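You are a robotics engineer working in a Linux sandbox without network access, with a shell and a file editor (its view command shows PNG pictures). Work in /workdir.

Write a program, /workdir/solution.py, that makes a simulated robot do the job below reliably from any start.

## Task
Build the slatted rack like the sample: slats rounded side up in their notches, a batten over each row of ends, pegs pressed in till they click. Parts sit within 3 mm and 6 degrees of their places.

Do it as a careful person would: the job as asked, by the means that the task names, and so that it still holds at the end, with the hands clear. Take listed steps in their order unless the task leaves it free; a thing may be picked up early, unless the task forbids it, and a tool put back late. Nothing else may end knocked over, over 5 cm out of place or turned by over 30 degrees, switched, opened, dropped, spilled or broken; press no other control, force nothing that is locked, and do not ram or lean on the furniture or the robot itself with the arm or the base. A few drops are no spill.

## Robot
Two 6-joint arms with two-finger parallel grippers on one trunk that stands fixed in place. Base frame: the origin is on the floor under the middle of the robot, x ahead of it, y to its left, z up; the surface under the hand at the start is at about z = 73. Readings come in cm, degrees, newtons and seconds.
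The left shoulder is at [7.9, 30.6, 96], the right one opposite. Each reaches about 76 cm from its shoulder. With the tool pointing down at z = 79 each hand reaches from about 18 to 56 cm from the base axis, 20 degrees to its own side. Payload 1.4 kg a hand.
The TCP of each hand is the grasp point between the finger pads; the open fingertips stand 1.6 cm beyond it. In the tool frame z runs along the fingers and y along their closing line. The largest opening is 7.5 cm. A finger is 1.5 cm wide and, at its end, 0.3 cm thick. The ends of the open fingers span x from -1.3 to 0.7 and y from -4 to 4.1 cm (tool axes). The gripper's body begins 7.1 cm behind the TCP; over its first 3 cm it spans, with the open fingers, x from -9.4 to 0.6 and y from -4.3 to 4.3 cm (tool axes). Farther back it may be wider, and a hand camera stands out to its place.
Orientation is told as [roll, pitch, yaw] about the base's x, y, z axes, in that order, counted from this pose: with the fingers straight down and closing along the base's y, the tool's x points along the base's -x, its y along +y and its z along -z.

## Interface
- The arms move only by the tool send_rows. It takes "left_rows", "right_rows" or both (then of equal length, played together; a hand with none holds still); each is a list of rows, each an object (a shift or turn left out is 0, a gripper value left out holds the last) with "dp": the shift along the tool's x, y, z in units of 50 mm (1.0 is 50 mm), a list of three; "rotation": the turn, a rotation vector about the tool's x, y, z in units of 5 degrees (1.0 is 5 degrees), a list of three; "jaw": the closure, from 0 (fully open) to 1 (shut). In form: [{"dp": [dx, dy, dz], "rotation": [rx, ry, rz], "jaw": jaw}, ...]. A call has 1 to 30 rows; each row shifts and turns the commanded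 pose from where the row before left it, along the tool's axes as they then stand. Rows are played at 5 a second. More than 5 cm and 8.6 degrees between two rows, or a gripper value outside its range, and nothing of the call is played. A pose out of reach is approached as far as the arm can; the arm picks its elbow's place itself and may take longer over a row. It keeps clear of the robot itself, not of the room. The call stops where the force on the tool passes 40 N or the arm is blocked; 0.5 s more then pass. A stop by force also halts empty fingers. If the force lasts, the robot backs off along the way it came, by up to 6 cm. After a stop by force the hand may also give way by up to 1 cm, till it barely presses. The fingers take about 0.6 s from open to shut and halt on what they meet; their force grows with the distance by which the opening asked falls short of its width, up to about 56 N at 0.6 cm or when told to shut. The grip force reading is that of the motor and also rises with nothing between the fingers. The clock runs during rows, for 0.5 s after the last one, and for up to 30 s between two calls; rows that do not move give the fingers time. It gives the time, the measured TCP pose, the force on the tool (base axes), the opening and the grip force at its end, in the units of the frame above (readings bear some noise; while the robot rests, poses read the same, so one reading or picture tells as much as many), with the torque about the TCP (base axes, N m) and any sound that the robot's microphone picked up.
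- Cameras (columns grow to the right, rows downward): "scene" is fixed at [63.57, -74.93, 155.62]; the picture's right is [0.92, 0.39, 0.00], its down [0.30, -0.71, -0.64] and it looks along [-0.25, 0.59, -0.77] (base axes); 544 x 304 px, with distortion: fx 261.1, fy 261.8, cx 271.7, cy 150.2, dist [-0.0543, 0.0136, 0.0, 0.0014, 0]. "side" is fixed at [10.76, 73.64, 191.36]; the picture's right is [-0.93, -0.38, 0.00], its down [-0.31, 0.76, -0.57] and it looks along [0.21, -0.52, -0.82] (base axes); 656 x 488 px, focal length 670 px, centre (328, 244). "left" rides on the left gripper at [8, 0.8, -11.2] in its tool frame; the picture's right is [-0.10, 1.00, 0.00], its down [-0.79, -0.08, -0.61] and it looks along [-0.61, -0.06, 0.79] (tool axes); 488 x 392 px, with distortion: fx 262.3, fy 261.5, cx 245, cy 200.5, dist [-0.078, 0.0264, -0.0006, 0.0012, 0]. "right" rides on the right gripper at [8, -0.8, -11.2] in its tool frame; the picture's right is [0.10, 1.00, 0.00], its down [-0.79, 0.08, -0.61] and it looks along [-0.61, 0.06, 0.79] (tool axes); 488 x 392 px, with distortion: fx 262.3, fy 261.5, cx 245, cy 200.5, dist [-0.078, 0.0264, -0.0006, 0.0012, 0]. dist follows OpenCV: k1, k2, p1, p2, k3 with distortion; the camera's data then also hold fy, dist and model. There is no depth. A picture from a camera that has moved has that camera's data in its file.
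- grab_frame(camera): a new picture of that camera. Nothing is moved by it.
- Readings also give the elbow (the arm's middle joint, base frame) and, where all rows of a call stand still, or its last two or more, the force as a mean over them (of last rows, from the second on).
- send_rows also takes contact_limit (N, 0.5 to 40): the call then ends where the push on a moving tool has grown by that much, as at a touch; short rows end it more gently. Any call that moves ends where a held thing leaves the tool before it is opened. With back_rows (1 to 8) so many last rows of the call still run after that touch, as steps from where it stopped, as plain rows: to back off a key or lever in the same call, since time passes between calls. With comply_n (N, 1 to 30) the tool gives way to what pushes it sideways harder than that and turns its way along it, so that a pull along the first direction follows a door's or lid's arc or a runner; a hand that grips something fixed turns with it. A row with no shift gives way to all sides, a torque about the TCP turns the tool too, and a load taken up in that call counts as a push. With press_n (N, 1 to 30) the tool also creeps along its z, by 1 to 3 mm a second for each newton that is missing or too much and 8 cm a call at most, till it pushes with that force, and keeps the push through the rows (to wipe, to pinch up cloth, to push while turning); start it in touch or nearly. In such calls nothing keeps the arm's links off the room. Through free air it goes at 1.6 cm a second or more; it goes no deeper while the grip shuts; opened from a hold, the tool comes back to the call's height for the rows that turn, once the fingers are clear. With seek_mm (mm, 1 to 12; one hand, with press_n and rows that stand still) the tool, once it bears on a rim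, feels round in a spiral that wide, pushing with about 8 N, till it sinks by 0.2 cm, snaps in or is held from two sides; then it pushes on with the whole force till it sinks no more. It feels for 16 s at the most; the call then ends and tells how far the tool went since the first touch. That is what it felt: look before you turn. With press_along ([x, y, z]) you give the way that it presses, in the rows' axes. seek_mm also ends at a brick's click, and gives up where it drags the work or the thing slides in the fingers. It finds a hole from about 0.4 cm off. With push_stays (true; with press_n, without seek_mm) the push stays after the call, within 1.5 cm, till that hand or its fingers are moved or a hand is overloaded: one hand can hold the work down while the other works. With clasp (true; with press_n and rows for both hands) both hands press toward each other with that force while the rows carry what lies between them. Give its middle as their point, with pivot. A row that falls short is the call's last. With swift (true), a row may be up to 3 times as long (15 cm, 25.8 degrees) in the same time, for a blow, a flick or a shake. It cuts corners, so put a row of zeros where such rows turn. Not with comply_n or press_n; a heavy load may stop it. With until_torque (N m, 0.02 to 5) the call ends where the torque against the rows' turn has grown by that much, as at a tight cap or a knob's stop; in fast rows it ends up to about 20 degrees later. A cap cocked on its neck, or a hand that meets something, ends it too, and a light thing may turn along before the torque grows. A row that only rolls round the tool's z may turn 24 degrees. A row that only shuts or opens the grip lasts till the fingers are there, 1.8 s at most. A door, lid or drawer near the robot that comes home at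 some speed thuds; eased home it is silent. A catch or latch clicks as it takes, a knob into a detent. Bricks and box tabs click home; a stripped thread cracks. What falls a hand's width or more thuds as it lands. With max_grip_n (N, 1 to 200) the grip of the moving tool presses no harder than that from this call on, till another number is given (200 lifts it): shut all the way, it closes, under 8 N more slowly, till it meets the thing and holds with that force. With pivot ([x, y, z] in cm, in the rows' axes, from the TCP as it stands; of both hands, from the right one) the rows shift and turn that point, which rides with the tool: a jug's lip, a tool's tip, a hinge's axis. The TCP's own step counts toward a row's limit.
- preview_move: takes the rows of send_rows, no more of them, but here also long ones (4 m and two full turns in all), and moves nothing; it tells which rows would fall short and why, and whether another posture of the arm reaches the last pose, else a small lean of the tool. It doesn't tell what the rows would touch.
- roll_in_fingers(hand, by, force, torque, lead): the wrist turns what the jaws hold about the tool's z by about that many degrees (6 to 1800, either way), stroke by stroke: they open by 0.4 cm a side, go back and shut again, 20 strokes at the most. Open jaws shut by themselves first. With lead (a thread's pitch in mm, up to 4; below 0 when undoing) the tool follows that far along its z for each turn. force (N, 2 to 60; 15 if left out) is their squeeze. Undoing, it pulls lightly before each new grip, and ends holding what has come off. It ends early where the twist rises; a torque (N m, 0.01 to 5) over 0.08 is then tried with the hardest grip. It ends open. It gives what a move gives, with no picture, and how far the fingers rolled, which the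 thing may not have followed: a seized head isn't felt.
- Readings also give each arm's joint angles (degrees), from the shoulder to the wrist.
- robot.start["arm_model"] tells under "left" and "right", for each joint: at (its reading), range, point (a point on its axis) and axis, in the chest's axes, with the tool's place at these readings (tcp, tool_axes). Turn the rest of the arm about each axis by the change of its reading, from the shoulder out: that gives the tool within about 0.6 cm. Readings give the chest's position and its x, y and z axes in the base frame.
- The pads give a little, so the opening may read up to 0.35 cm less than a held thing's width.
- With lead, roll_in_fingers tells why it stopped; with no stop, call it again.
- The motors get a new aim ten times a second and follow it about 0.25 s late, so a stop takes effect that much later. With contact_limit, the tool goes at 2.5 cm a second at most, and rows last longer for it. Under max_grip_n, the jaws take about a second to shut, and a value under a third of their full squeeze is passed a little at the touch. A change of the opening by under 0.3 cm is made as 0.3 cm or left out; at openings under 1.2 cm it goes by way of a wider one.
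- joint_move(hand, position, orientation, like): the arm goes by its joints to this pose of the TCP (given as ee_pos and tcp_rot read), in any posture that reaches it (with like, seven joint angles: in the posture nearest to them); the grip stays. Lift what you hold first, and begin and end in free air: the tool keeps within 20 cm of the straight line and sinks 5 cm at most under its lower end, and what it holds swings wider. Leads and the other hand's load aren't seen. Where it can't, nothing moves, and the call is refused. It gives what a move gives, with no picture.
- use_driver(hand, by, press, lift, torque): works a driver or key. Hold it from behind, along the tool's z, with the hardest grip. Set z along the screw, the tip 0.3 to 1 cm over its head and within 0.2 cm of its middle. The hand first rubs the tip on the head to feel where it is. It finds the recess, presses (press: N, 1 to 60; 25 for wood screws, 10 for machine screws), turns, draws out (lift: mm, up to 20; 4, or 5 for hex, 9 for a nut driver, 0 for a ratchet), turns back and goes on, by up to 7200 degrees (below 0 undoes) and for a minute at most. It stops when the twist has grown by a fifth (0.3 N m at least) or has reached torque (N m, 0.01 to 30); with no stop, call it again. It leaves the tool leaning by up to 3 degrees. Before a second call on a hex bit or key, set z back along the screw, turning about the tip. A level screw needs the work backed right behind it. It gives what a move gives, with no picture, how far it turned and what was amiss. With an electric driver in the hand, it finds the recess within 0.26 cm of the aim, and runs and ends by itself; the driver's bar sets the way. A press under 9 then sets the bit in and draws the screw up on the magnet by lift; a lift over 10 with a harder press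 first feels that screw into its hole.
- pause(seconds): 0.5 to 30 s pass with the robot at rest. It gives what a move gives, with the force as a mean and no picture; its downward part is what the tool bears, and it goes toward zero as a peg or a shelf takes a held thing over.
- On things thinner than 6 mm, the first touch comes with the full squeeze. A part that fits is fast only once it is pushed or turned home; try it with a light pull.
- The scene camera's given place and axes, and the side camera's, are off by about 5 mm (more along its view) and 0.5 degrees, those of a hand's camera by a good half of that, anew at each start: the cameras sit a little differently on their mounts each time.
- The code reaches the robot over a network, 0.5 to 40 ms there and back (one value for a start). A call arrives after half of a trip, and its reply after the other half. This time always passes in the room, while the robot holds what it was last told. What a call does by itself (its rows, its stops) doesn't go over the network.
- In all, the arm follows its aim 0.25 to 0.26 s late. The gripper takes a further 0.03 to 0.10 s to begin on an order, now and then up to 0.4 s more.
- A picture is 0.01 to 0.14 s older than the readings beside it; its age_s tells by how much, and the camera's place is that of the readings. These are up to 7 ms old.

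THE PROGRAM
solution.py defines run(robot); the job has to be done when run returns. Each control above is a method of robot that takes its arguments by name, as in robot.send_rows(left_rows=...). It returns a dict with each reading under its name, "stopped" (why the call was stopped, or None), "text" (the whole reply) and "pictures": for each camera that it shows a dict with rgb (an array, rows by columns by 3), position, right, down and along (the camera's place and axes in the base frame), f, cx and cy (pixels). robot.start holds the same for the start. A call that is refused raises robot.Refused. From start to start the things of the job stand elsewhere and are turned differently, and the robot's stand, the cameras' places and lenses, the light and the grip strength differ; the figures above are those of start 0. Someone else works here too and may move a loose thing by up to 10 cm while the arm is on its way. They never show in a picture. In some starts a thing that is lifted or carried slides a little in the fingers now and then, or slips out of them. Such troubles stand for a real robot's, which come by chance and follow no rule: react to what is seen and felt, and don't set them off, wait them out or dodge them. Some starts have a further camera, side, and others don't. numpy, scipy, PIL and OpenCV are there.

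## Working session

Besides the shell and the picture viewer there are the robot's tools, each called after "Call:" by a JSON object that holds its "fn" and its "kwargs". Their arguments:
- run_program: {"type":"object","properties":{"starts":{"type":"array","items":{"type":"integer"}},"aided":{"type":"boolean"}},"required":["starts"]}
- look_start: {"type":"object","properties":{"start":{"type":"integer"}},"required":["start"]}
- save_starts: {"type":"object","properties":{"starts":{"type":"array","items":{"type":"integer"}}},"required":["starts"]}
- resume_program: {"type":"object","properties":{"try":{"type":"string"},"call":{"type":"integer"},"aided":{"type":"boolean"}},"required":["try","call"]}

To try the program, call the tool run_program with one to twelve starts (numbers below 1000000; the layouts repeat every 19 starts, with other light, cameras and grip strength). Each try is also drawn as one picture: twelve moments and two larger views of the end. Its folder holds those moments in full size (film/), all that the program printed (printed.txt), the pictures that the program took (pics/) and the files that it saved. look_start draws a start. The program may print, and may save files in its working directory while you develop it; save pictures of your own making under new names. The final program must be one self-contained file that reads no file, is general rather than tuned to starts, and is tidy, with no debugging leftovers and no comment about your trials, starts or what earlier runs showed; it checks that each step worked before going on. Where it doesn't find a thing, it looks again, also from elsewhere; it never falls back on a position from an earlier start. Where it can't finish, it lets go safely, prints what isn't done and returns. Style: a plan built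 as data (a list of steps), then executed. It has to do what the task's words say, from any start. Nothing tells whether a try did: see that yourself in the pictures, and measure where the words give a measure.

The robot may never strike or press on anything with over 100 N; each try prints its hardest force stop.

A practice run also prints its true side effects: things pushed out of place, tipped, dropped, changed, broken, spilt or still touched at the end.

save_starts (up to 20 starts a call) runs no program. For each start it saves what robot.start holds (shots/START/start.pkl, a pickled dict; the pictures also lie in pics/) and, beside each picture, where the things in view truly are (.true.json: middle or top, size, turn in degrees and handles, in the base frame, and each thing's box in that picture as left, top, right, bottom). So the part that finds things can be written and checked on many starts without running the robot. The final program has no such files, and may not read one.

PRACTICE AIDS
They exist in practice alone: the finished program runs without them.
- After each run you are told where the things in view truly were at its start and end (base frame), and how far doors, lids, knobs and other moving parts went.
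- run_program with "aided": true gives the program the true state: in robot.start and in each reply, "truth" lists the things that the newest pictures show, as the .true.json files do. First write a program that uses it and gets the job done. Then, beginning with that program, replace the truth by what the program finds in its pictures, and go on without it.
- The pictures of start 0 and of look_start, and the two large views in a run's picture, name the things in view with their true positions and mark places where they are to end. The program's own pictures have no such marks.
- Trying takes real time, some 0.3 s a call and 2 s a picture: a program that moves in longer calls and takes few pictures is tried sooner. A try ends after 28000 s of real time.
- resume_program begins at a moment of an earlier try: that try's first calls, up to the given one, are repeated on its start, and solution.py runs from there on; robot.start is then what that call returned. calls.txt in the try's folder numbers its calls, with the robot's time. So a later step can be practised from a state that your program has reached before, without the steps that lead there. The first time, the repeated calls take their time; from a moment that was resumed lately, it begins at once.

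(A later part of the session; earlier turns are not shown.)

```bash
cd /workdir && ls -la . src tmp runs && cat src/a_base.py src/b_shapes.py
```

```text
.:
total 84
drwxr-xr-x  8 agent agent 4096 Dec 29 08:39 .
drwxr-xr-x 22 root  root  4096 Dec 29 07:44 ..
-rw-r--r--  1 agent agent 2384 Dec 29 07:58 devlib.py
-rw-r--r--  1 agent agent  669 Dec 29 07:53 exp1.py
-rw-r--r--  1 agent agent 1349 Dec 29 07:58 exp2.py
-rw-r--r--  1 agent agent 1342 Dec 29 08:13 exp3.py
-rw-r--r--  1 agent agent 1382 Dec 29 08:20 exp4.py
-rw-r--r--  1 agent agent 2219 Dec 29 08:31 exp5.py
-rw-r--r--  1 agent agent 2300 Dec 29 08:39 exp6.py
-rw-r--r--  1 agent agent 1792 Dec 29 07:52 kin.py
drwxr-xr-x  2 agent agent 4096 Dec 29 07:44 pics
drwxr-xr-x 14 agent agent 4096 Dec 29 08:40 runs
drwxr-xr-x 21 agent agent 4096 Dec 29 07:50 shots
-rw-r--r--  1 agent agent 6720 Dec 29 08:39 solution.py
drwxr-xr-x  2 agent agent 4096 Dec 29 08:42 src
drwxr-xr-x  3 agent agent 4096 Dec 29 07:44 start0
drwxr-xr-x  2 agent agent 4096 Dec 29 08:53 tmp
-rw-r--r--  1 agent agent 1312 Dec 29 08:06 vis0.py
-rw-r--r--  1 agent agent 6396 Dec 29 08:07 vis1.py

runs:
total 56
drwxr-xr-x 14 agent agent 4096 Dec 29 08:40 .
drwxr-xr-x  8 agent agent 4096 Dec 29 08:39 ..
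drwxr-xr-x  4 agent agent 4096 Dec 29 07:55 002_start0
drwxr-xr-x  4 agent agent 4096 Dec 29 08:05 003_start0
drwxr-xr-x  4 agent agent 4096 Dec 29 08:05 003_start3
drwxr-xr-x  4 agent agent 4096 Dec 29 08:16 004_start0
drwxr-xr-x  4 agent agent 4096 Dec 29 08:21 005_start0
drwxr-xr-x  4 agent agent 4096 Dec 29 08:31 006_start0
drwxr-xr-x  4 agent agent 4096 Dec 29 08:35 007_start0
drwxr-xr-x  4 agent agent 4096 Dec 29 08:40 008_start1
drwxr-xr-x  4 agent agent 4096 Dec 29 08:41 008_start14
drwxr-xr-x  4 agent agent 4096 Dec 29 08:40 008_start2
drwxr-xr-x  4 agent agent 4096 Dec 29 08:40 008_start6
drwxr-xr-x  4 agent agent 4096 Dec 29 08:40 008_start9

src:
total 52
drwxr-xr-x 2 agent agent  4096 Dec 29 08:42 .
drwxr-xr-x 8 agent agent  4096 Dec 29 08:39 ..
-rw-r--r-- 1 agent agent  1973 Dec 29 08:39 a_base.py
-rw-r--r-- 1 agent agent  6653 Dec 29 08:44 b_shapes.py
-rw-r--r-- 1 agent agent 12458 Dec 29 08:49 c_vision.py
-rw-r--r-- 1 agent agent  8863 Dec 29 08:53 d_arm.py
-rw-r--r-- 1 agent agent   143 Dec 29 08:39 x_dev.py

tmp:
total 127988
drwxr-xr-x 2 agent agent     4096 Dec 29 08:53 .
drwxr-xr-x 8 agent agent     4096 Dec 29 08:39 ..
-rw-r--r-- 1 agent agent  1633915 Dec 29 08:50 a.png
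-rw-r--r-- 1 agent agent  2330299 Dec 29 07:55 b.png
-rw-r--r-- 1 agent agent     2299 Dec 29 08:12 cal.py
-rw-r--r-- 1 agent agent      939 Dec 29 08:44 cal_008_start1.pkl
-rw-r--r-- 1 agent agent      939 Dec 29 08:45 cal_008_start14.pkl
-rw-r--r-- 1 agent agent      939 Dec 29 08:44 cal_008_start2.pkl
-rw-r--r-- 1 agent agent      939 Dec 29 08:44 cal_008_start6.pkl
-rw-r--r-- 1 agent agent      939 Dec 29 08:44 cal_008_start9.pkl
-rw-r--r-- 1 agent agent     1222 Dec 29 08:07 fit1.py
-rw-r--r-- 1 agent agent 53600140 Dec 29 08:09 fits.pkl
-rw-r--r-- 1 agent agent 53862924 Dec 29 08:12 fits2.pkl
-rw-r--r-- 1 agent agent    13372 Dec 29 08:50 found.pkl
-rw-r--r-- 1 agent agent     1398 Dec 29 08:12 geo.py
-rw-r--r-- 1 agent agent     2208 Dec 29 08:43 geofit.py
-rw-r--r-- 1 agent agent  2439899 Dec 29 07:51 lefta.png
-rw-r--r-- 1 agent agent  2423715 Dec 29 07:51 leftb.png
-rw-r--r-- 1 agent agent     1853 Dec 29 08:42 lib.py
-rw-r--r-- 1 agent agent      597 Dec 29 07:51 ls.py
-rw-r--r-- 1 agent agent      425 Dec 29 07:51 m.py
-rw-r--r-- 1 agent agent      743 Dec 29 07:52 r.py
-rw-r--r-- 1 agent agent     1252 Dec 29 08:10 rect.py
-rw-r--r-- 1 agent agent  2543057 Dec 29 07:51 righta.png
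-rw-r--r-- 1 agent agent  2460550 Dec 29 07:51 rightb.png
-rw-r--r-- 1 agent agent  4826966 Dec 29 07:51 sidea.png
-rw-r--r-- 1 agent agent  4802195 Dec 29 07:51 sideb.png
-rw-r--r-- 1 agent agent      329 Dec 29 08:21 t.py
-rw-r--r-- 1 agent agent      826 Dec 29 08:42 t1.py
-rw-r--r-- 1 agent agent      993 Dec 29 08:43 t2.py
-rw-r--r-- 1 agent agent     3162 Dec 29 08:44 t3.py
-rw-r--r-- 1 agent agent     2005 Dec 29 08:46 t4.py
-rw-r--r-- 1 agent agent      854 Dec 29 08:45 t5.py
-rw-r--r-- 1 agent agent     2147 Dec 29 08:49 t6.py
-rw-r--r-- 1 agent agent      342 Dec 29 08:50 t7.py
-rw-r--r-- 1 agent agent     1655 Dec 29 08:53 t8.py
-rw-r--r-- 1 agent agent      808 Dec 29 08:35 zoom.py
"""Builds the slatted rack: nine slats, two battens, four pegs.

Lengths are in cm. A pose is a 4 x 4 matrix. The hand cameras find every part by fitting
its drawing to the edges in a picture, and steer it to its place relative to the frame.
"""
import itertools

import cv2
import numpy as np
from scipy.optimize import least_squares
from scipy.spatial import ConvexHull
from scipy.spatial.transform import Rotation

norm = np.linalg.norm


class Setback(Exception):
    """A step did not work out; it may be tried again."""


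# ---------------------------------------------------------------- poses

def pose(rotation=np.eye(3), position=(0, 0, 0)):
    matrix = np.eye(4)
    matrix[:3, :3], matrix[:3, 3] = rotation, position
    return matrix


def shift(x=0.0, y=0.0, z=0.0):
    return pose(position=(x, y, z))


def twist(vector):
    """The pose for a shift (first three numbers) and a rotation vector (last three)."""
    return pose(cv2.Rodrigues(np.array(vector[3:], float))[0], vector[:3])


def turn(axis, degrees):
    return twist(np.radians(degrees) * np.eye(6)[3 + "xyz".index(axis)])


def untwist(matrix):
    return np.r_[matrix[:3, 3], Rotation.from_matrix(matrix[:3, :3]).as_rotvec()]


def inverse(matrix):
    return pose(matrix[:3, :3].T, -matrix[:3, :3].T @ matrix[:3, 3])


def apply(matrix, points):
    return np.asarray(points, float) @ matrix[:3, :3].T + matrix[:3, 3]


def squared_up(rotation):
    left, _, right = np.linalg.svd(rotation)
    return left @ right


def heading(matrix):
    return np.degrees(np.arctan2(matrix[1, 0], matrix[0, 0]))


def blend(start, end, share):
    return start @ twist(untwist(inverse(start) @ end) * share)


FINGERS_DOWN = pose(np.diag([-1.0, 1.0, -1.0]))


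def hand_pose(position, yaw=0.0, lean=0.0, roll=0.0):
    """A tool pose; with a positive lean the fingers point ahead and the camera sinks."""
    return shift(*position) @ turn("z", yaw) @ turn("y", -lean) @ turn("x", roll) @ FINGERS_DOWN


# ---------------------------------------------------------------- drawings of the parts

class Shape:
    """Convex solids of one colour, with points along their edges and holes (x, y, z, radius)."""

    def __init__(self, solids, colour, holes=(), gap=0.5):
        self.colour, self.holes = np.log(colour), holes
        self.solids, self.corners = solids, np.vstack(solids)
        faces, points, tangents = [], [], []
        for corners in map(np.array, solids):
            hull = ConvexHull(corners)
            faces.append(np.unique(hull.equations.round(6), axis=0))
            for i, triangle in enumerate(hull.simplices):
                for k, j in enumerate(hull.neighbors[i]):
                    if i < j and norm(hull.equations[i] - hull.equations[j]) > 1e-4:
                        a, b = corners[np.delete(triangle, k)]
                        count = int(norm(b - a) / gap + 0.7)
                        points += [a + (b - a) * (n + 0.5) / count for n in range(count)]
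                        tangents += [(b - a) / norm(b - a)] * count
        for (x, y, z, radius), angle in itertools.product(holes, np.arange(16) * np.pi / 8):
            points.append((x + radius * np.cos(angle), y + radius * np.sin(angle), z))
            tangents.append((-np.sin(angle), np.cos(angle), 0))
        self.points, self.tangents = np.array(points), np.array(tangents)
        self.faces = faces
        self.bounds = np.array([(np.min(solid, 0), np.max(solid, 0)) for solid in solids])

    def cast(self, origin, rays):
        """How far each ray goes to the shape, the normal there, and whether it is in a hole."""
        depth, normal = np.full(len(rays), np.inf), np.zeros((len(rays), 3))
        slabs = (self.bounds - origin).astype(np.float32)[..., None] / rays.T.astype(np.float32)
        near, far = slabs.min(1).max(1), slabs.max(1).min(1)
        for faces, passing in zip(self.faces, (near <= far) & (far > 0)):
            i = np.flatnonzero(passing)
            if len(i):
                slope = rays[i] @ faces[:, :3].T
                reach = -(faces[:, :3] @ origin + faces[:, 3]) / slope
                entries = np.where(slope < 0, reach, -np.inf)
                entry, leave = entries.max(1), np.where(slope > 0, reach, np.inf).min(1)
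                hit = (0 < entry) & (entry < leave) & (entry < depth[i])
                depth[i[hit]], normal[i[hit]] = entry[hit], faces[entries[hit].argmax(1), :3]
        spot = origin + np.minimum(depth, 1e3)[:, None] * rays
        hollow = np.zeros(len(rays), bool)
        for x, y, z, radius in self.holes:
            hollow |= (norm(spot[:, :2] - (x, y), axis=1) < radius) & (abs(spot[:, 2] - z) < 0.01)
        return depth, normal, hollow


def box(xs, ys, zs):
    return np.array(list(itertools.product(xs, ys, zs)), float)


def turned(*profile):
    """A solid turned about x from (x, radius) pairs."""
    angles = np.arange(20) * np.pi / 10
    return np.array([(x, r * np.cos(a), r * np.sin(a)) for x, r in profile for a in angles])


TABLE_COLOUR, HOLE_COLOUR = np.log((140, 135, 120)), np.log((35, 24, 16))
FRAME_HALF, FRAME_TOP, NOTCH_FLOOR, NOTCH_PITCH = (10.0, 17.6), 3.0, 1.73, 3.354
HOLE_X, HOLE_Y = 8.6, 16.3
SLAT_HALF, SLAT_TOP, BATTEN_HALF, BATTEN_TOP = 9.3, 1.2, 17.6, 1.1
PEG_HEAD, PEG_TIP, PEG_RADIUS = 0.7, 3.5, 0.9
WIDTH = {"green slat": 2.0, "pale slat": 1.3, "batten": 2.4, "peg": 2 * PEG_RADIUS}
PATTERN = (["green slat"] + ["pale slat"] * 3) * 2 + ["green slat"]
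NOTCH_Y = (np.arange(len(PATTERN)) - len(PATTERN) // 2) * NOTCH_PITCH


def frame_shape():
    (half_x, half_y), rail, wall, bar = FRAME_HALF, 7.2, 9.41, 15.0
    halves = np.array([WIDTH[kind] / 2 + 0.07 for kind in PATTERN])
    solids = []
    for s in (-1, 1):
        solids.append(box((-half_x, half_x), (s * bar, s * half_y), (0, FRAME_TOP)))
        solids.append(box((s * rail, s * half_x), (-bar, bar), (0, NOTCH_FLOOR)))
        solids.append(box((s * wall, s * half_x), (-bar, bar), (NOTCH_FLOOR, FRAME_TOP)))
        for tooth in zip(np.r_[-bar, NOTCH_Y + halves], np.r_[NOTCH_Y - halves, bar]):
            solids.append(box((s * rail, s * wall), tooth, (NOTCH_FLOOR, FRAME_TOP)))
    holes = [(x, y, FRAME_TOP, 0.41) for x in (-HOLE_X, HOLE_X) for y in (-HOLE_Y, HOLE_Y)]
    return Shape(solids, (150, 105, 68), holes, gap=0.7)


def slat_shape(width, colour, side=0.85):
    across = np.linspace(-1, 1, 7)
    outline = [(-1, 0), (1, 0)] + list(zip(across, SLAT_TOP - (SLAT_TOP - side) * across ** 2))
    corners = [(x, y * width / 2, z) for x in (-SLAT_HALF, SLAT_HALF) for y, z in outline]
    return Shape([corners], colour, gap=0.3)


def batten_shape(hole=0.47):
    half = WIDTH["batten"] / 2
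    solid = box((-BATTEN_HALF, BATTEN_HALF), (-half, half), (0, BATTEN_TOP))
    return Shape([solid], (130, 88, 65), [(x, 0, BATTEN_TOP, hole) for x in (-HOLE_Y, HOLE_Y)], 0.4)


def peg_shape(top=0.7, chamfer=0.3, under=PEG_HEAD, shank=0.39, taper=0.5, tip=0.22):
    head = turned((-PEG_HEAD, top), (chamfer - PEG_HEAD, PEG_RADIUS), (under, PEG_RADIUS))
    stem = turned((under, shank), (PEG_TIP - taper, shank), (PEG_TIP, tip))
    return Shape([head, stem], (190, 150, 95), gap=0.15)


SHAPES = {"frame": frame_shape(), "batten": batten_shape(), "peg": peg_shape(),
          "green slat": slat_shape(WIDTH["green slat"], (120, 150, 55)),
          "pale slat": slat_shape(WIDTH["pale slat"], (215, 195, 130))}


def finger_solids(opening, sections):
    """Both fingers, from their cross sections (z, far x, near x, inner y, outer y)."""
    rings = [box(xs, ys, [z]) for z, xs, ys in ((s[0], s[1:3], s[3:]) for s in sections)]
    pieces = [np.vstack(pair) + (0, opening / 2, 0) for pair in zip(rings, rings[1:])]
    return pieces + [piece * (1, -1, 1) for piece in pieces]


def fingertips_shape():
    shape = Shape(finger_solids(FULL_OPENING, FINGER[:3]), (45, 45, 43), gap=0.2)
    low = shape.points[:, 2] > -2.2
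    shape.points, shape.tangents = shape.points[low], shape.tangents[low]
    return shape


FULL_OPENING = 7.5
FINGER = [(1.6, -0.62, 0.6, 0, 0.27), (-1.14, -2.67, 0.67, 0, 0.69), (-3.5, -4.56, 0.62, 0.13, 1.7),
          (-4.8, -5.6, 0.6, 0.2, 2.35), (-6.4, -7, 0.6, 0.3, 2.5)]
PALM = box((-9.4, 0.6), (-4.4, 4.4), (-10.1, -6.4))
SHAPES["fingertips"] = fingertips_shape()


class Thing:
    """A part of some kind at some pose; score tells how well its edges were found."""

    def __init__(self, kind, where, score=0.0, certainty=None):
        self.kind, self.pose, self.score, self.certainty = kind, where, score, certainty
        self.shape = SHAPES[kind]

    @property
    def centre(self):
        return self.pose[:3, 3]
```

```bash
cd /workdir && cat src/c_vision.py src/d_arm.py src/x_dev.py
```

```text
# ---------------------------------------------------------------- seeing

GAMMA, LUMA = 2.2, np.float32([0.3, 0.59, 0.11])
OPPONENT = np.array([[0.33, 0.45, 0.22], [1.3, -1.3, 0], [0.65, 0.65, -1.3]])


def camera_pose(picture):
    axes = np.c_[picture["right"], picture["down"], picture["along"]]
    return pose(squared_up(axes), picture["position"])


class View:
    """A picture with its lens and the pose that it was taken from."""

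    def __init__(self, picture, where):
        self.pose = where
        rgb = picture["rgb"].astype(np.float32) + 4
        self.layers = cv2.GaussianBlur(np.dstack([rgb, (rgb @ LUMA) ** GAMMA]), (0, 0), 0.6)
        self.image = self.layers[..., :3]
        self.focal = np.array([picture["f"], picture.get("fy", picture["f"])])
        self.middle = np.array([picture["cx"], picture["cy"]])
        self.lens = np.array(picture.get("dist", np.zeros(5)), float)
        self.hidden = self.cover([])

    def cover(self, solids):
        """A mask of the picture's rim and of what these solids (in camera axes) cover."""
        mask = np.ones(self.image.shape[:2], np.uint8)
        mask[1:-1, 1:-1] = 0
        for corners in solids:
            if corners[:, 2].max() > 3:
                cv2.fillConvexPoly(mask, cv2.convexHull(self.pixels(corners).astype(np.int32)), 1)
        return cv2.dilate(mask, np.ones((5, 5), np.uint8))

    def pixels(self, points):
        x, y = (points[:, :2] / np.maximum(points[:, 2:], 0.5)).T
        k1, k2, p1, p2, k3 = self.lens
        r2 = x * x + y * y
        gain = 1 + np.polyval([k3, k2, k1, 0], np.minimum(r2, 3))
        return self.middle + self.focal * np.c_[x * gain + 2 * p1 * x * y + p2 * (r2 + 2 * x * x),
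                                                y * gain + 2 * p2 * x * y + p1 * (r2 + 2 * y * y)]

    def rays(self, pixels):
        """World directions through these pixels, one unit deep along the camera's axis."""
        flat = cv2.undistortPoints(((pixels - self.middle) / self.focal)[:, None], np.eye(3),
                                   self.lens)[:, 0]
        return np.c_[flat, np.ones(len(flat))] @ self.pose[:3, :3].T + 1e-9

    def shows(self, points):
        """Which of these points (in camera axes) are in the clear part of the picture."""
        column, row = np.clip(self.pixels(points), 0, np.array(self.hidden.shape[::-1]) - 1).T
        ahead = (points[:, 2] > 3) & (norm(points[:, :2], axis=1) < 1.5 * points[:, 2])
        return ahead & (self.hidden[row.astype(int), column.astype(int)] == 0)

    def sample(self, pixels):
        return cv2.remap(self.layers, pixels.astype(np.float32), None, cv2.INTER_LINEAR,
                         borderMode=cv2.BORDER_REPLICATE)


def paint(things, origin, rays):
    """The depth and the (logarithmic) colour expected along each ray."""
    depth, colour = np.full(len(rays), np.inf), np.tile(TABLE_COLOUR, (len(rays), 1))
    for thing in things:
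        rotation = thing.pose[:3, :3]
        reach, normal, hollow = thing.shape.cast((origin - thing.centre) @ rotation, rays @ rotation)
        shade = np.log(0.55 + 0.6 * (normal @ rotation[2]).clip(0, 0.75))
        own = np.where(hollow[:, None], HOLE_COLOUR, thing.shape.colour + shade[:, None])
        colour[reach < depth] = own[reach < depth]
        depth = np.minimum(depth, reach)
    return depth, colour


def image_edges(view, thing, index):
    """Where these edge points of a thing fall in a view, and the direction across each edge."""
    seen_from = inverse(view.pose) @ thing.pose
    points = thing.shape.points[index]
    pixels = view.pixels(apply(seen_from, points))
    along = view.pixels(apply(seen_from, points + 0.02 * thing.shape.tangents[index])) - pixels
    length = norm(along, axis=1) + 1e-9
    return pixels, np.c_[-along[:, 1], along[:, 0]] / length[:, None], length / 0.02


def expected_edges(view, thing, others):
    """The edge points of a thing that should show in a view, and the colour step at each."""
    points = apply(inverse(view.pose) @ thing.pose, thing.shape.points)
    index = np.flatnonzero(view.shows(points))
    if not len(index):
        return index, np.zeros((0, 3))
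    pixels, across, scale = image_edges(view, thing, index)
    probes = pixels + np.array([-2.0, -0.05, 0.05, 2.0])[:, None, None] * across
    depth, colour = paint([thing, *others], view.pose[:3, 3], view.rays(probes.reshape(-1, 2)))
    depth, colour = depth.reshape(4, -1), colour.reshape(4, -1, 3)
    step = (colour[3] - colour[0]) @ OPPONENT.T
    hues = norm(np.diff(colour, axis=0) @ OPPONENT[1:].T, axis=2)
    light = np.exp(GAMMA * colour @ LUMA)
    jumps = abs(np.diff(light, axis=0)) / light.max(0)
    alone = (jumps[0] + jumps[2] < np.maximum(jumps[1], 0.3)) & (hues[0] + hues[2] < hues[1] + 0.35)
    new_hue = norm(step[:, 1:], axis=1) > 0.12
    plain = (new_hue & (hues[1] > 0.1)) | ((jumps[1] > 0.45) & (new_hue | (abs(step[:, 0]) > 0.2)))
    in_front = abs(depth[1:3].min(0) - points[index, 2]) < 0.25
    keep = plain & alone & in_front & (scale > 2)
    return index[keep], (step * np.where(new_hue[:, None], (0.3, 1, 1), (1, 0, 0)))[keep]


def summit(curves, weights):
    """The place (in samples, with its fraction) and height of each curve's best local peak."""
    before, here, after = curves[:, :-2], curves[:, 1:-1], curves[:, 2:]
    heights = here * (here >= before) * (here >= after)
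    rows, best = np.arange(len(curves)), (heights * weights[..., 1:-1]).argmax(1)
    fraction = (before - after) / np.minimum(before - 2 * here + after, -1e-9) / 2
    return best + 1 + fraction[rows, best].clip(-1, 1), (heights * (weights[..., 1:-1] > 0))[rows, best]


def find_edges(view, pixels, across, steps, reach, either_way):
    """How far across each expected edge the picture has such a step; nan where it has none.

    Colour picks the edge; brightness, which is sharper, places it wherever it changes too.
    """
    offsets = np.arange(-reach - 2, reach + 2.01, 0.5)
    line = pixels[:, None] + offsets[:, None] * across[:, None]
    along = np.c_[across[:, 1], -across[:, 0]][:, None]
    profile = sum(view.sample(line + k * along) for k in (-1, 0, 1)) / 3
    slope, offsets = profile[:, 2:] - profile[:, :-2], offsets[1:-1]
    level = cv2.blur(profile[:, 1:-1], (9, 1), borderType=cv2.BORDER_REPLICATE)
    sought = steps / norm(steps, axis=1, keepdims=True) @ OPPONENT
    likeness = (slope[..., :3] / level[..., :3] * sought[:, None]).sum(2)
    place, height = summit(abs(likeness) if either_way else likeness,
                           np.exp(-0.6 * (offsets / reach) ** 2))
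    polarity = np.where(steps[:, 1:].any(1)[:, None], np.sign(slope[..., 3]), np.sign(steps[:, :1]))
    contrast = slope[..., 3] * polarity / level[np.arange(len(place)), place.astype(int), 3:]
    apart = np.arange(len(offsets)) - place[:, None]
    sharp_place, sharpness = summit(contrast, (1 - (apart / 4.5) ** 2).clip(0))
    found = offsets[0] + np.where(sharpness > 0.1, sharp_place, place) / 2
    return np.where(height > 0.02, found, np.nan)


def fit(views, thing, others, doubt, reach):
    """Moves a thing till its edges lie on those of the views, searching reach pixels around.

    doubt tells how far it may be off along (cm) and about (degrees) its own axes. The score is
    the share of the expected edges that is found, in the direction where that share is least.
    """
    guess, prior = thing.pose, np.diag((np.array(doubt) * np.repeat([1, np.pi / 180], 3)) ** -2.0)
    thing = Thing(thing.kind, guess)
    reaches = [r for r in (20, 14, 10, 7, 4) if r <= reach] + [3, 2]
    for turn_number, reach in enumerate(reaches):
        if turn_number % 3 == 0 or reach == 2:
            expected = [(view, *expected_edges(view, thing, others)) for view in views]
            expected = [entry for entry in expected if len(entry[1])]
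        if sum(len(index) for _, index, _ in expected) < 12:
            return Thing(thing.kind, guess)
        slopes, offsets = [], []
        for view, index, steps in expected:
            pixels, across, _ = image_edges(view, thing, index)
            offsets.append(find_edges(view, pixels, across, steps, reach, thing.kind == "fingertips"))
            seen_from, points = inverse(view.pose) @ thing.pose, thing.shape.points[index]
            moved = [view.pixels(apply(seen_from @ twist(1e-4 * e), points)) for e in np.eye(6)]
            slopes.append(((np.array(moved) - pixels) * across).sum(2).T / 1e-4)
        slopes, offsets = np.vstack(slopes), np.concatenate(offsets)
        found, offsets = np.isfinite(offsets), np.nan_to_num(offsets)
        so_far, step = untwist(inverse(guess) @ thing.pose), np.zeros(6)
        for width in np.geomspace(0.5 * reach, max(0.5, 0.12 * reach), 5):
            weighted = slopes.T * (found / (1 + ((offsets - slopes @ step) / width) ** 2))
            step = np.linalg.solve(weighted @ slopes + prior, weighted @ offsets - prior @ so_far)
        thing.pose = thing.pose @ twist(step)
    agreeing = slopes[found & (abs(offsets - slopes @ step) < 0.9)]
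    thing.certainty = agreeing.T @ agreeing
    shares = np.linalg.solve(slopes.T @ slopes + prior, thing.certainty + prior)
    thing.score = min(np.linalg.eigvals(shares).real.min(), len(agreeing) / len(slopes))
    return thing


def votes(view, kind, others):
    """For each pixel: 1 for the colour of this kind of part, -1 for another, 0 if it is hidden."""
    hue = np.log(view.image) @ OPPONENT[1:].T
    grey = (norm(hue, axis=2) < 0.4) & (view.hidden == 0) & (view.image[..., 1] > 50)
    hue -= np.median(hue[grey], axis=0)
    wanted = OPPONENT[1:] @ (SHAPES[kind].colour - TABLE_COLOUR)
    amount = hue @ wanted / (wanted @ wanted)
    aside = abs(hue @ (wanted[1], -wanted[0])) / (wanted @ wanted) / np.maximum(amount, 0.7)
    like = ((amount - 0.35) / 0.25).clip(0, 1) * ((0.6 - aside) / 0.2).clip(0, 1)
    if kind == "pale slat":
        like[view.image[..., 1] > 235] = 1
    seen_from = inverse(view.pose)
    taken = [apply(seen_from @ thing.pose, solid) for thing in others for solid in thing.shape.solids]
    return ((2 * like - 1) * (view.hidden + view.cover(taken) == 0)).astype(np.float32)


def stencil(kind, yaw, cell):
    """A kind's outline from above, as weights that are positive in it and negative around it."""
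    half = int((norm(SHAPES[kind].corners[:, :2], axis=1).max() + 1.2) / cell)
    inside = np.zeros((2 * half + 1, 2 * half + 1), np.uint8)
    for solid in SHAPES[kind].solids:
        outline = (apply(turn("z", yaw), solid)[:, 1::-1] / cell + half) * 16
        cv2.fillConvexPoly(inside, cv2.convexHull(outline.astype(np.int32)), 1, shift=4)
    distance = cv2.distanceTransform(1 - inside, cv2.DIST_L2, 3) * cell
    around = (distance > 0.2) & (distance < 1.1)
    return ((inside / inside.sum() - around / around.sum()) / 2).astype(np.float32)


def spot(views, kind, others, height, region, most):
    """Likely places (x, y, yaw) of a kind of part within region (xs, ys), the likeliest first."""
    cell, yaws = {"frame": (0.5, range(-30, 31, 3)), "batten": (0.4, range(-90, 90, 2)),
                  "peg": (0.2, range(0, 360, 15))}.get(kind, (0.3, range(-90, 90, 3)))
    xs, ys = (np.arange(low, high, cell) for low, high in region)
    grid = np.stack(np.meshgrid(xs, ys, [height], indexing="ij"), -1).reshape(-1, 3)
    total, weights = np.zeros(len(grid)), np.full(len(grid), 1e-9)
    for view in views:
        points = apply(inverse(view.pose), grid)
        pixels = view.pixels(points).astype(np.float32).reshape(len(xs), len(ys), 2)
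        vote = cv2.remap(votes(view, kind, others), pixels, None, cv2.INTER_LINEAR).ravel()
        weight = view.shows(points) * (vote != 0) * (30 / norm(points, axis=1)) ** 6
        total, weights = total + weight * vote, weights + weight
    chart = (total / weights).reshape(len(xs), len(ys)).astype(np.float32)
    scores = np.array([cv2.filter2D(chart, -1, stencil(kind, yaw, cell), borderType=0)
                       for yaw in yaws])
    best, places = scores.max(0), []
    while len(places) < most and best.max() > 0.3:
        i, j = np.unravel_index(best.argmax(), best.shape)
        places.append((xs[i], ys[j], yaws[scores[:, i, j].argmax()]))
        local = apply(inverse(shift(xs[i], ys[j]) @ turn("z", places[-1][2])), grid)
        near = (abs(local) < abs(SHAPES[kind].corners).max(0) + (1.0, 0.6, np.inf)).all(1)
        best[near.reshape(best.shape)] = 0
    return places


# ---------------------------------------------------------------- the arms

class Chain:
    """The kinematics of one arm, as its motors tell them."""

    def __init__(self, model, chest):
        used = [0, 1, 3, 4, 5, 6]
        self.home = np.radians(model["at"])[used]
        self.limits = np.radians(model["range"])[used].T
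        self.points = apply(chest, np.array(model["point"])[used])
        axes = np.array(model["axis"])[used] @ chest[:3, :3].T
        self.axes = axes / norm(axes, axis=1, keepdims=True)
        self.tool = chest @ pose(squared_up(np.array(model["tool_axes"]).T), model["tcp"])
        self.screws = np.zeros((6, 4, 4))
        for screw, point, axis in zip(self.screws, self.points, self.axes):
            screw[:3, :3], screw[:3, 3] = np.cross(np.eye(3), axis), np.cross(point, axis)

    def links(self, q):
        angle = (q - self.home)[:, None, None]
        steps = np.eye(4) + np.sin(angle) * self.screws
        steps += (1 - np.cos(angle)) * (self.screws @ self.screws)
        return np.array(list(itertools.accumulate(steps, np.matmul)))

    def forward(self, q):
        return self.links(q)[-1] @ self.tool

    def jacobian(self, q):
        """The tool's pose and how it shifts and turns with each joint."""
        links = self.links(q)
        tool = links[-1] @ self.tool
        axes = (links[:, :3, :3] @ self.axes[:, :, None])[..., 0]
        points = (links[:, :3, :3] @ self.points[:, :, None])[..., 0] + links[:, :3, 3]
        return tool, np.vstack([np.cross(axes, tool[:3, 3] - points).T, axes.T])

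    def solve(self, target, q):
        """The joint angles for a pose, sought from q, and by how much they miss it."""
        weight = np.array([1, 1, 1, 15, 15, 15])
        for _ in range(30):
            tool, jacobian = self.jacobian(q)
            rotation = cv2.Rodrigues(target[:3, :3] @ tool[:3, :3].T)[0][:, 0]
            error = np.r_[target[:3, 3] - tool[:3, 3], rotation] * weight
            jacobian = jacobian * weight[:, None]
            step = np.linalg.solve(jacobian.T @ jacobian + 0.3 * np.eye(6), jacobian.T @ error)
            last, q = q, np.clip(q + step * min(1, 0.4 / (abs(step).max() + 1e-12)), *self.limits)
            if abs(q - last).max() < 2e-5:
                break
        return q, norm(error)


class Errors:
    """How the true joints and camera differ from the readings: learnt from pictures."""

    DOUBT = np.r_[np.radians([0.6, 0.6, 0.6, 2, 2, 3]),      # joint offsets
                  0.3, 0.3, 0.3, np.radians([0.4] * 3),      # camera mount
                  np.radians([0.05, 0.08, 0.3, 0.1])]        # give of three joints, play of the first
    USUAL = np.r_[np.zeros(12), np.radians([0.06, 0.06, 0.35, -0.15])]

    def __init__(self, chain, mount):
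        self.chain, self.given_mount, self.values = chain, mount, self.USUAL

    def weight_torques(self, q):
        links = self.chain.links(q)
        points = (links[:, :3, :3] @ self.chain.points[:, :, None])[..., 0] + links[:, :3, 3]
        axis = links[1, :3, :3] @ self.chain.axes[1]
        hand = apply(links[-1] @ self.chain.tool, (-3, 0, -8))
        centres = np.array([points[1] + points[2], points[2] + points[3], points[3] + hand]) / 2
        centres, weights = np.vstack([centres, hand]), np.array([14, 10, 8, 9]) / 100
        lever = np.cross((0, 0, -1), axis)
        signs = self.chain.axes[1:4] @ self.chain.axes[1]
        return signs * [weights[i:] @ (centres[i:] - points[i + 1]) @ lever for i in range(3)]

    def joint_errors(self, q, drive, values):
        errors = values[:6].copy()
        errors[1:4] += values[12:15] * self.weight_torques(q)
        errors[0] += values[15] * drive
        return errors

    def tool(self, q, drive=0.0, values=None):
        values = self.values if values is None else values
        return self.chain.forward(q + self.joint_errors(q, drive, values))

    def mount(self, values=None):
        return self.given_mount @ twist((self.values if values is None else values)[6:12])


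FRICTION = np.radians([0.22, 0.75, 0.5, 0.4, 0.4, 0.35])
STIFFNESS = np.array([8000, 8000, 8000, 1000, 1000, 1000])       # N cm per radian


class Arm:
    """One arm: its readings (q), its commanded joint angles (aim) and what it holds (load)."""

    def __init__(self, robot, side):
        start = robot.start
        self.robot, self.side, self.sign = robot, side, 1 if side == "left" else -1
        chest = pose(squared_up(np.array(start["chest axes"]).T), start["chest position"])
        self.chain = Chain(start["arm_model"][side], chest)
        self.q = self.chain.home
        self.read(start)
        mount = inverse(self.chain.forward(self.q)) @ camera_pose(start["pictures"][side])
        self.errors = Errors(self.chain, mount)
        self.aim, self.aim_known, self.load = self.q, False, None

    def read(self, reply):
        angles = Rotation.from_euler("xyz", reply[f"{self.side}_tcp_rot"], degrees=True)
        tool = pose(angles.as_matrix(), reply[f"{self.side}_ee_pos"]) @ FINGERS_DOWN
        self.q = self.chain.solve(tool, self.q)[0]
        self.opening, self.reply = reply[f"{self.side}_opening"], reply

    @property
    def drive(self):
        return np.tanh((self.aim[0] - self.q[0]) / FRICTION[0])

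    @property
    def tool(self):
        return self.errors.tool(self.q, self.drive)

    def joints_for(self, target):
        """The readings at which the tool is truly at a pose, or None if it is out of reach."""
        offset = target[:3, 3] - self.chain.points[0]
        if norm(offset[:2]) > 78:
            return None
        bearing = np.arctan2(offset[1], offset[0])
        ahead = target @ FINGERS_DOWN
        roll = (bearing - np.arctan2(-ahead[0, 1], ahead[1, 1]) + np.pi) % (2 * np.pi) - np.pi
        q, miss = self.chain.solve(target, np.array([bearing, 0.5, 1.6, 0.8, np.pi / 2, roll]))
        q = q - self.errors.joint_errors(q, 0, self.errors.values)
        return q if miss < 0.02 and self.slack(q) > 0 else None

    def slack(self, q):
        """How many degrees the joints are from their limits and the elbow from being straight."""
        low, high = self.chain.limits
        return np.degrees(min(*(q - low), *(high - q), (q[2] - 0.27) / 2)) - 3

    def play(self, aims, opening=None, rest=0, pace=1.0, **options):
        """Takes the command through these joint angles; a stop of the arm is a setback."""
        rows, last = [], self.aim
        for aim in aims:
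            for count in itertools.count(1):
                poses = [self.chain.forward(q) for q in np.linspace(last, aim, count + 1)]
                steps = np.array([untwist(inverse(a) @ b) for a, b in zip(poses, poses[1:])])
                if (norm(steps.reshape(-1, 2, 3), axis=2) < np.array([4, 0.14]) * pace).all():
                    break
            rows += [{"dp": list(s[:3] / 5), "rotation": list(np.degrees(s[3:]) / 5)} for s in steps]
            last = aim
        rows += [{"dp": [0, 0, 0]} for _ in range(rest)]
        if opening is not None:
            rows[0]["jaw"] = float(np.clip(1 - opening / FULL_OPENING, 0, 1))
        for i in range(0, len(rows), 30):
            self.read(self.robot.send_rows(**{f"{self.side}_rows": rows[i:i + 30]}, **options))
            if self.reply["stopped"] or "out of reach" in self.reply["text"]:
                self.aim, self.aim_known = self.q, False
                raise Setback(f"{self.side} arm stopped: {self.reply['stopped'] or 'out of reach'}")
        self.aim = last

    def find_aim(self):
        """Sets the command anew where the arm stands, so that it is known again."""
        tool = self.chain.forward(self.q)
        angles = Rotation.from_matrix((tool @ FINGERS_DOWN)[:3, :3]).as_euler("xyz", degrees=True)
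        self.aim, self.aim_known = self.q, True
        self.read(self.robot.joint_move(hand=self.side, position=list(tool[:3, 3]),
                                        orientation=list(angles),
                                        like=self.reply[f"{self.side}_joint angles"]))

    def look(self):
        picture = self.robot.grab_frame(camera=self.side)["pictures"][self.side]
        self.q = self.chain.solve(camera_pose(picture) @ inverse(self.errors.given_mount), self.q)[0]
        return Sight(self, picture)


class Sight(View):
    """A hand camera's view, with the readings that it was taken at."""

    def __init__(self, arm, picture):
        super().__init__(picture, None)
        self.arm, self.q, self.drive, self.opening = arm, arm.q, arm.drive, arm.opening
        self.place()

    def place(self):
        self.tool, mount = self.arm.errors.tool(self.q, self.drive), self.arm.errors.mount()
        self.pose = self.tool @ mount
        hand = finger_solids(self.opening, FINGER) + [PALM]
        self.hidden = self.cover([apply(inverse(mount), solid) for solid in hand])


import pickle, time
LOG = []
def note(tag, **kw):
    LOG.append(dict(tag=tag, **kw))
def dump():
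    pickle.dump(LOG, open('log.pkl', 'wb'))
```

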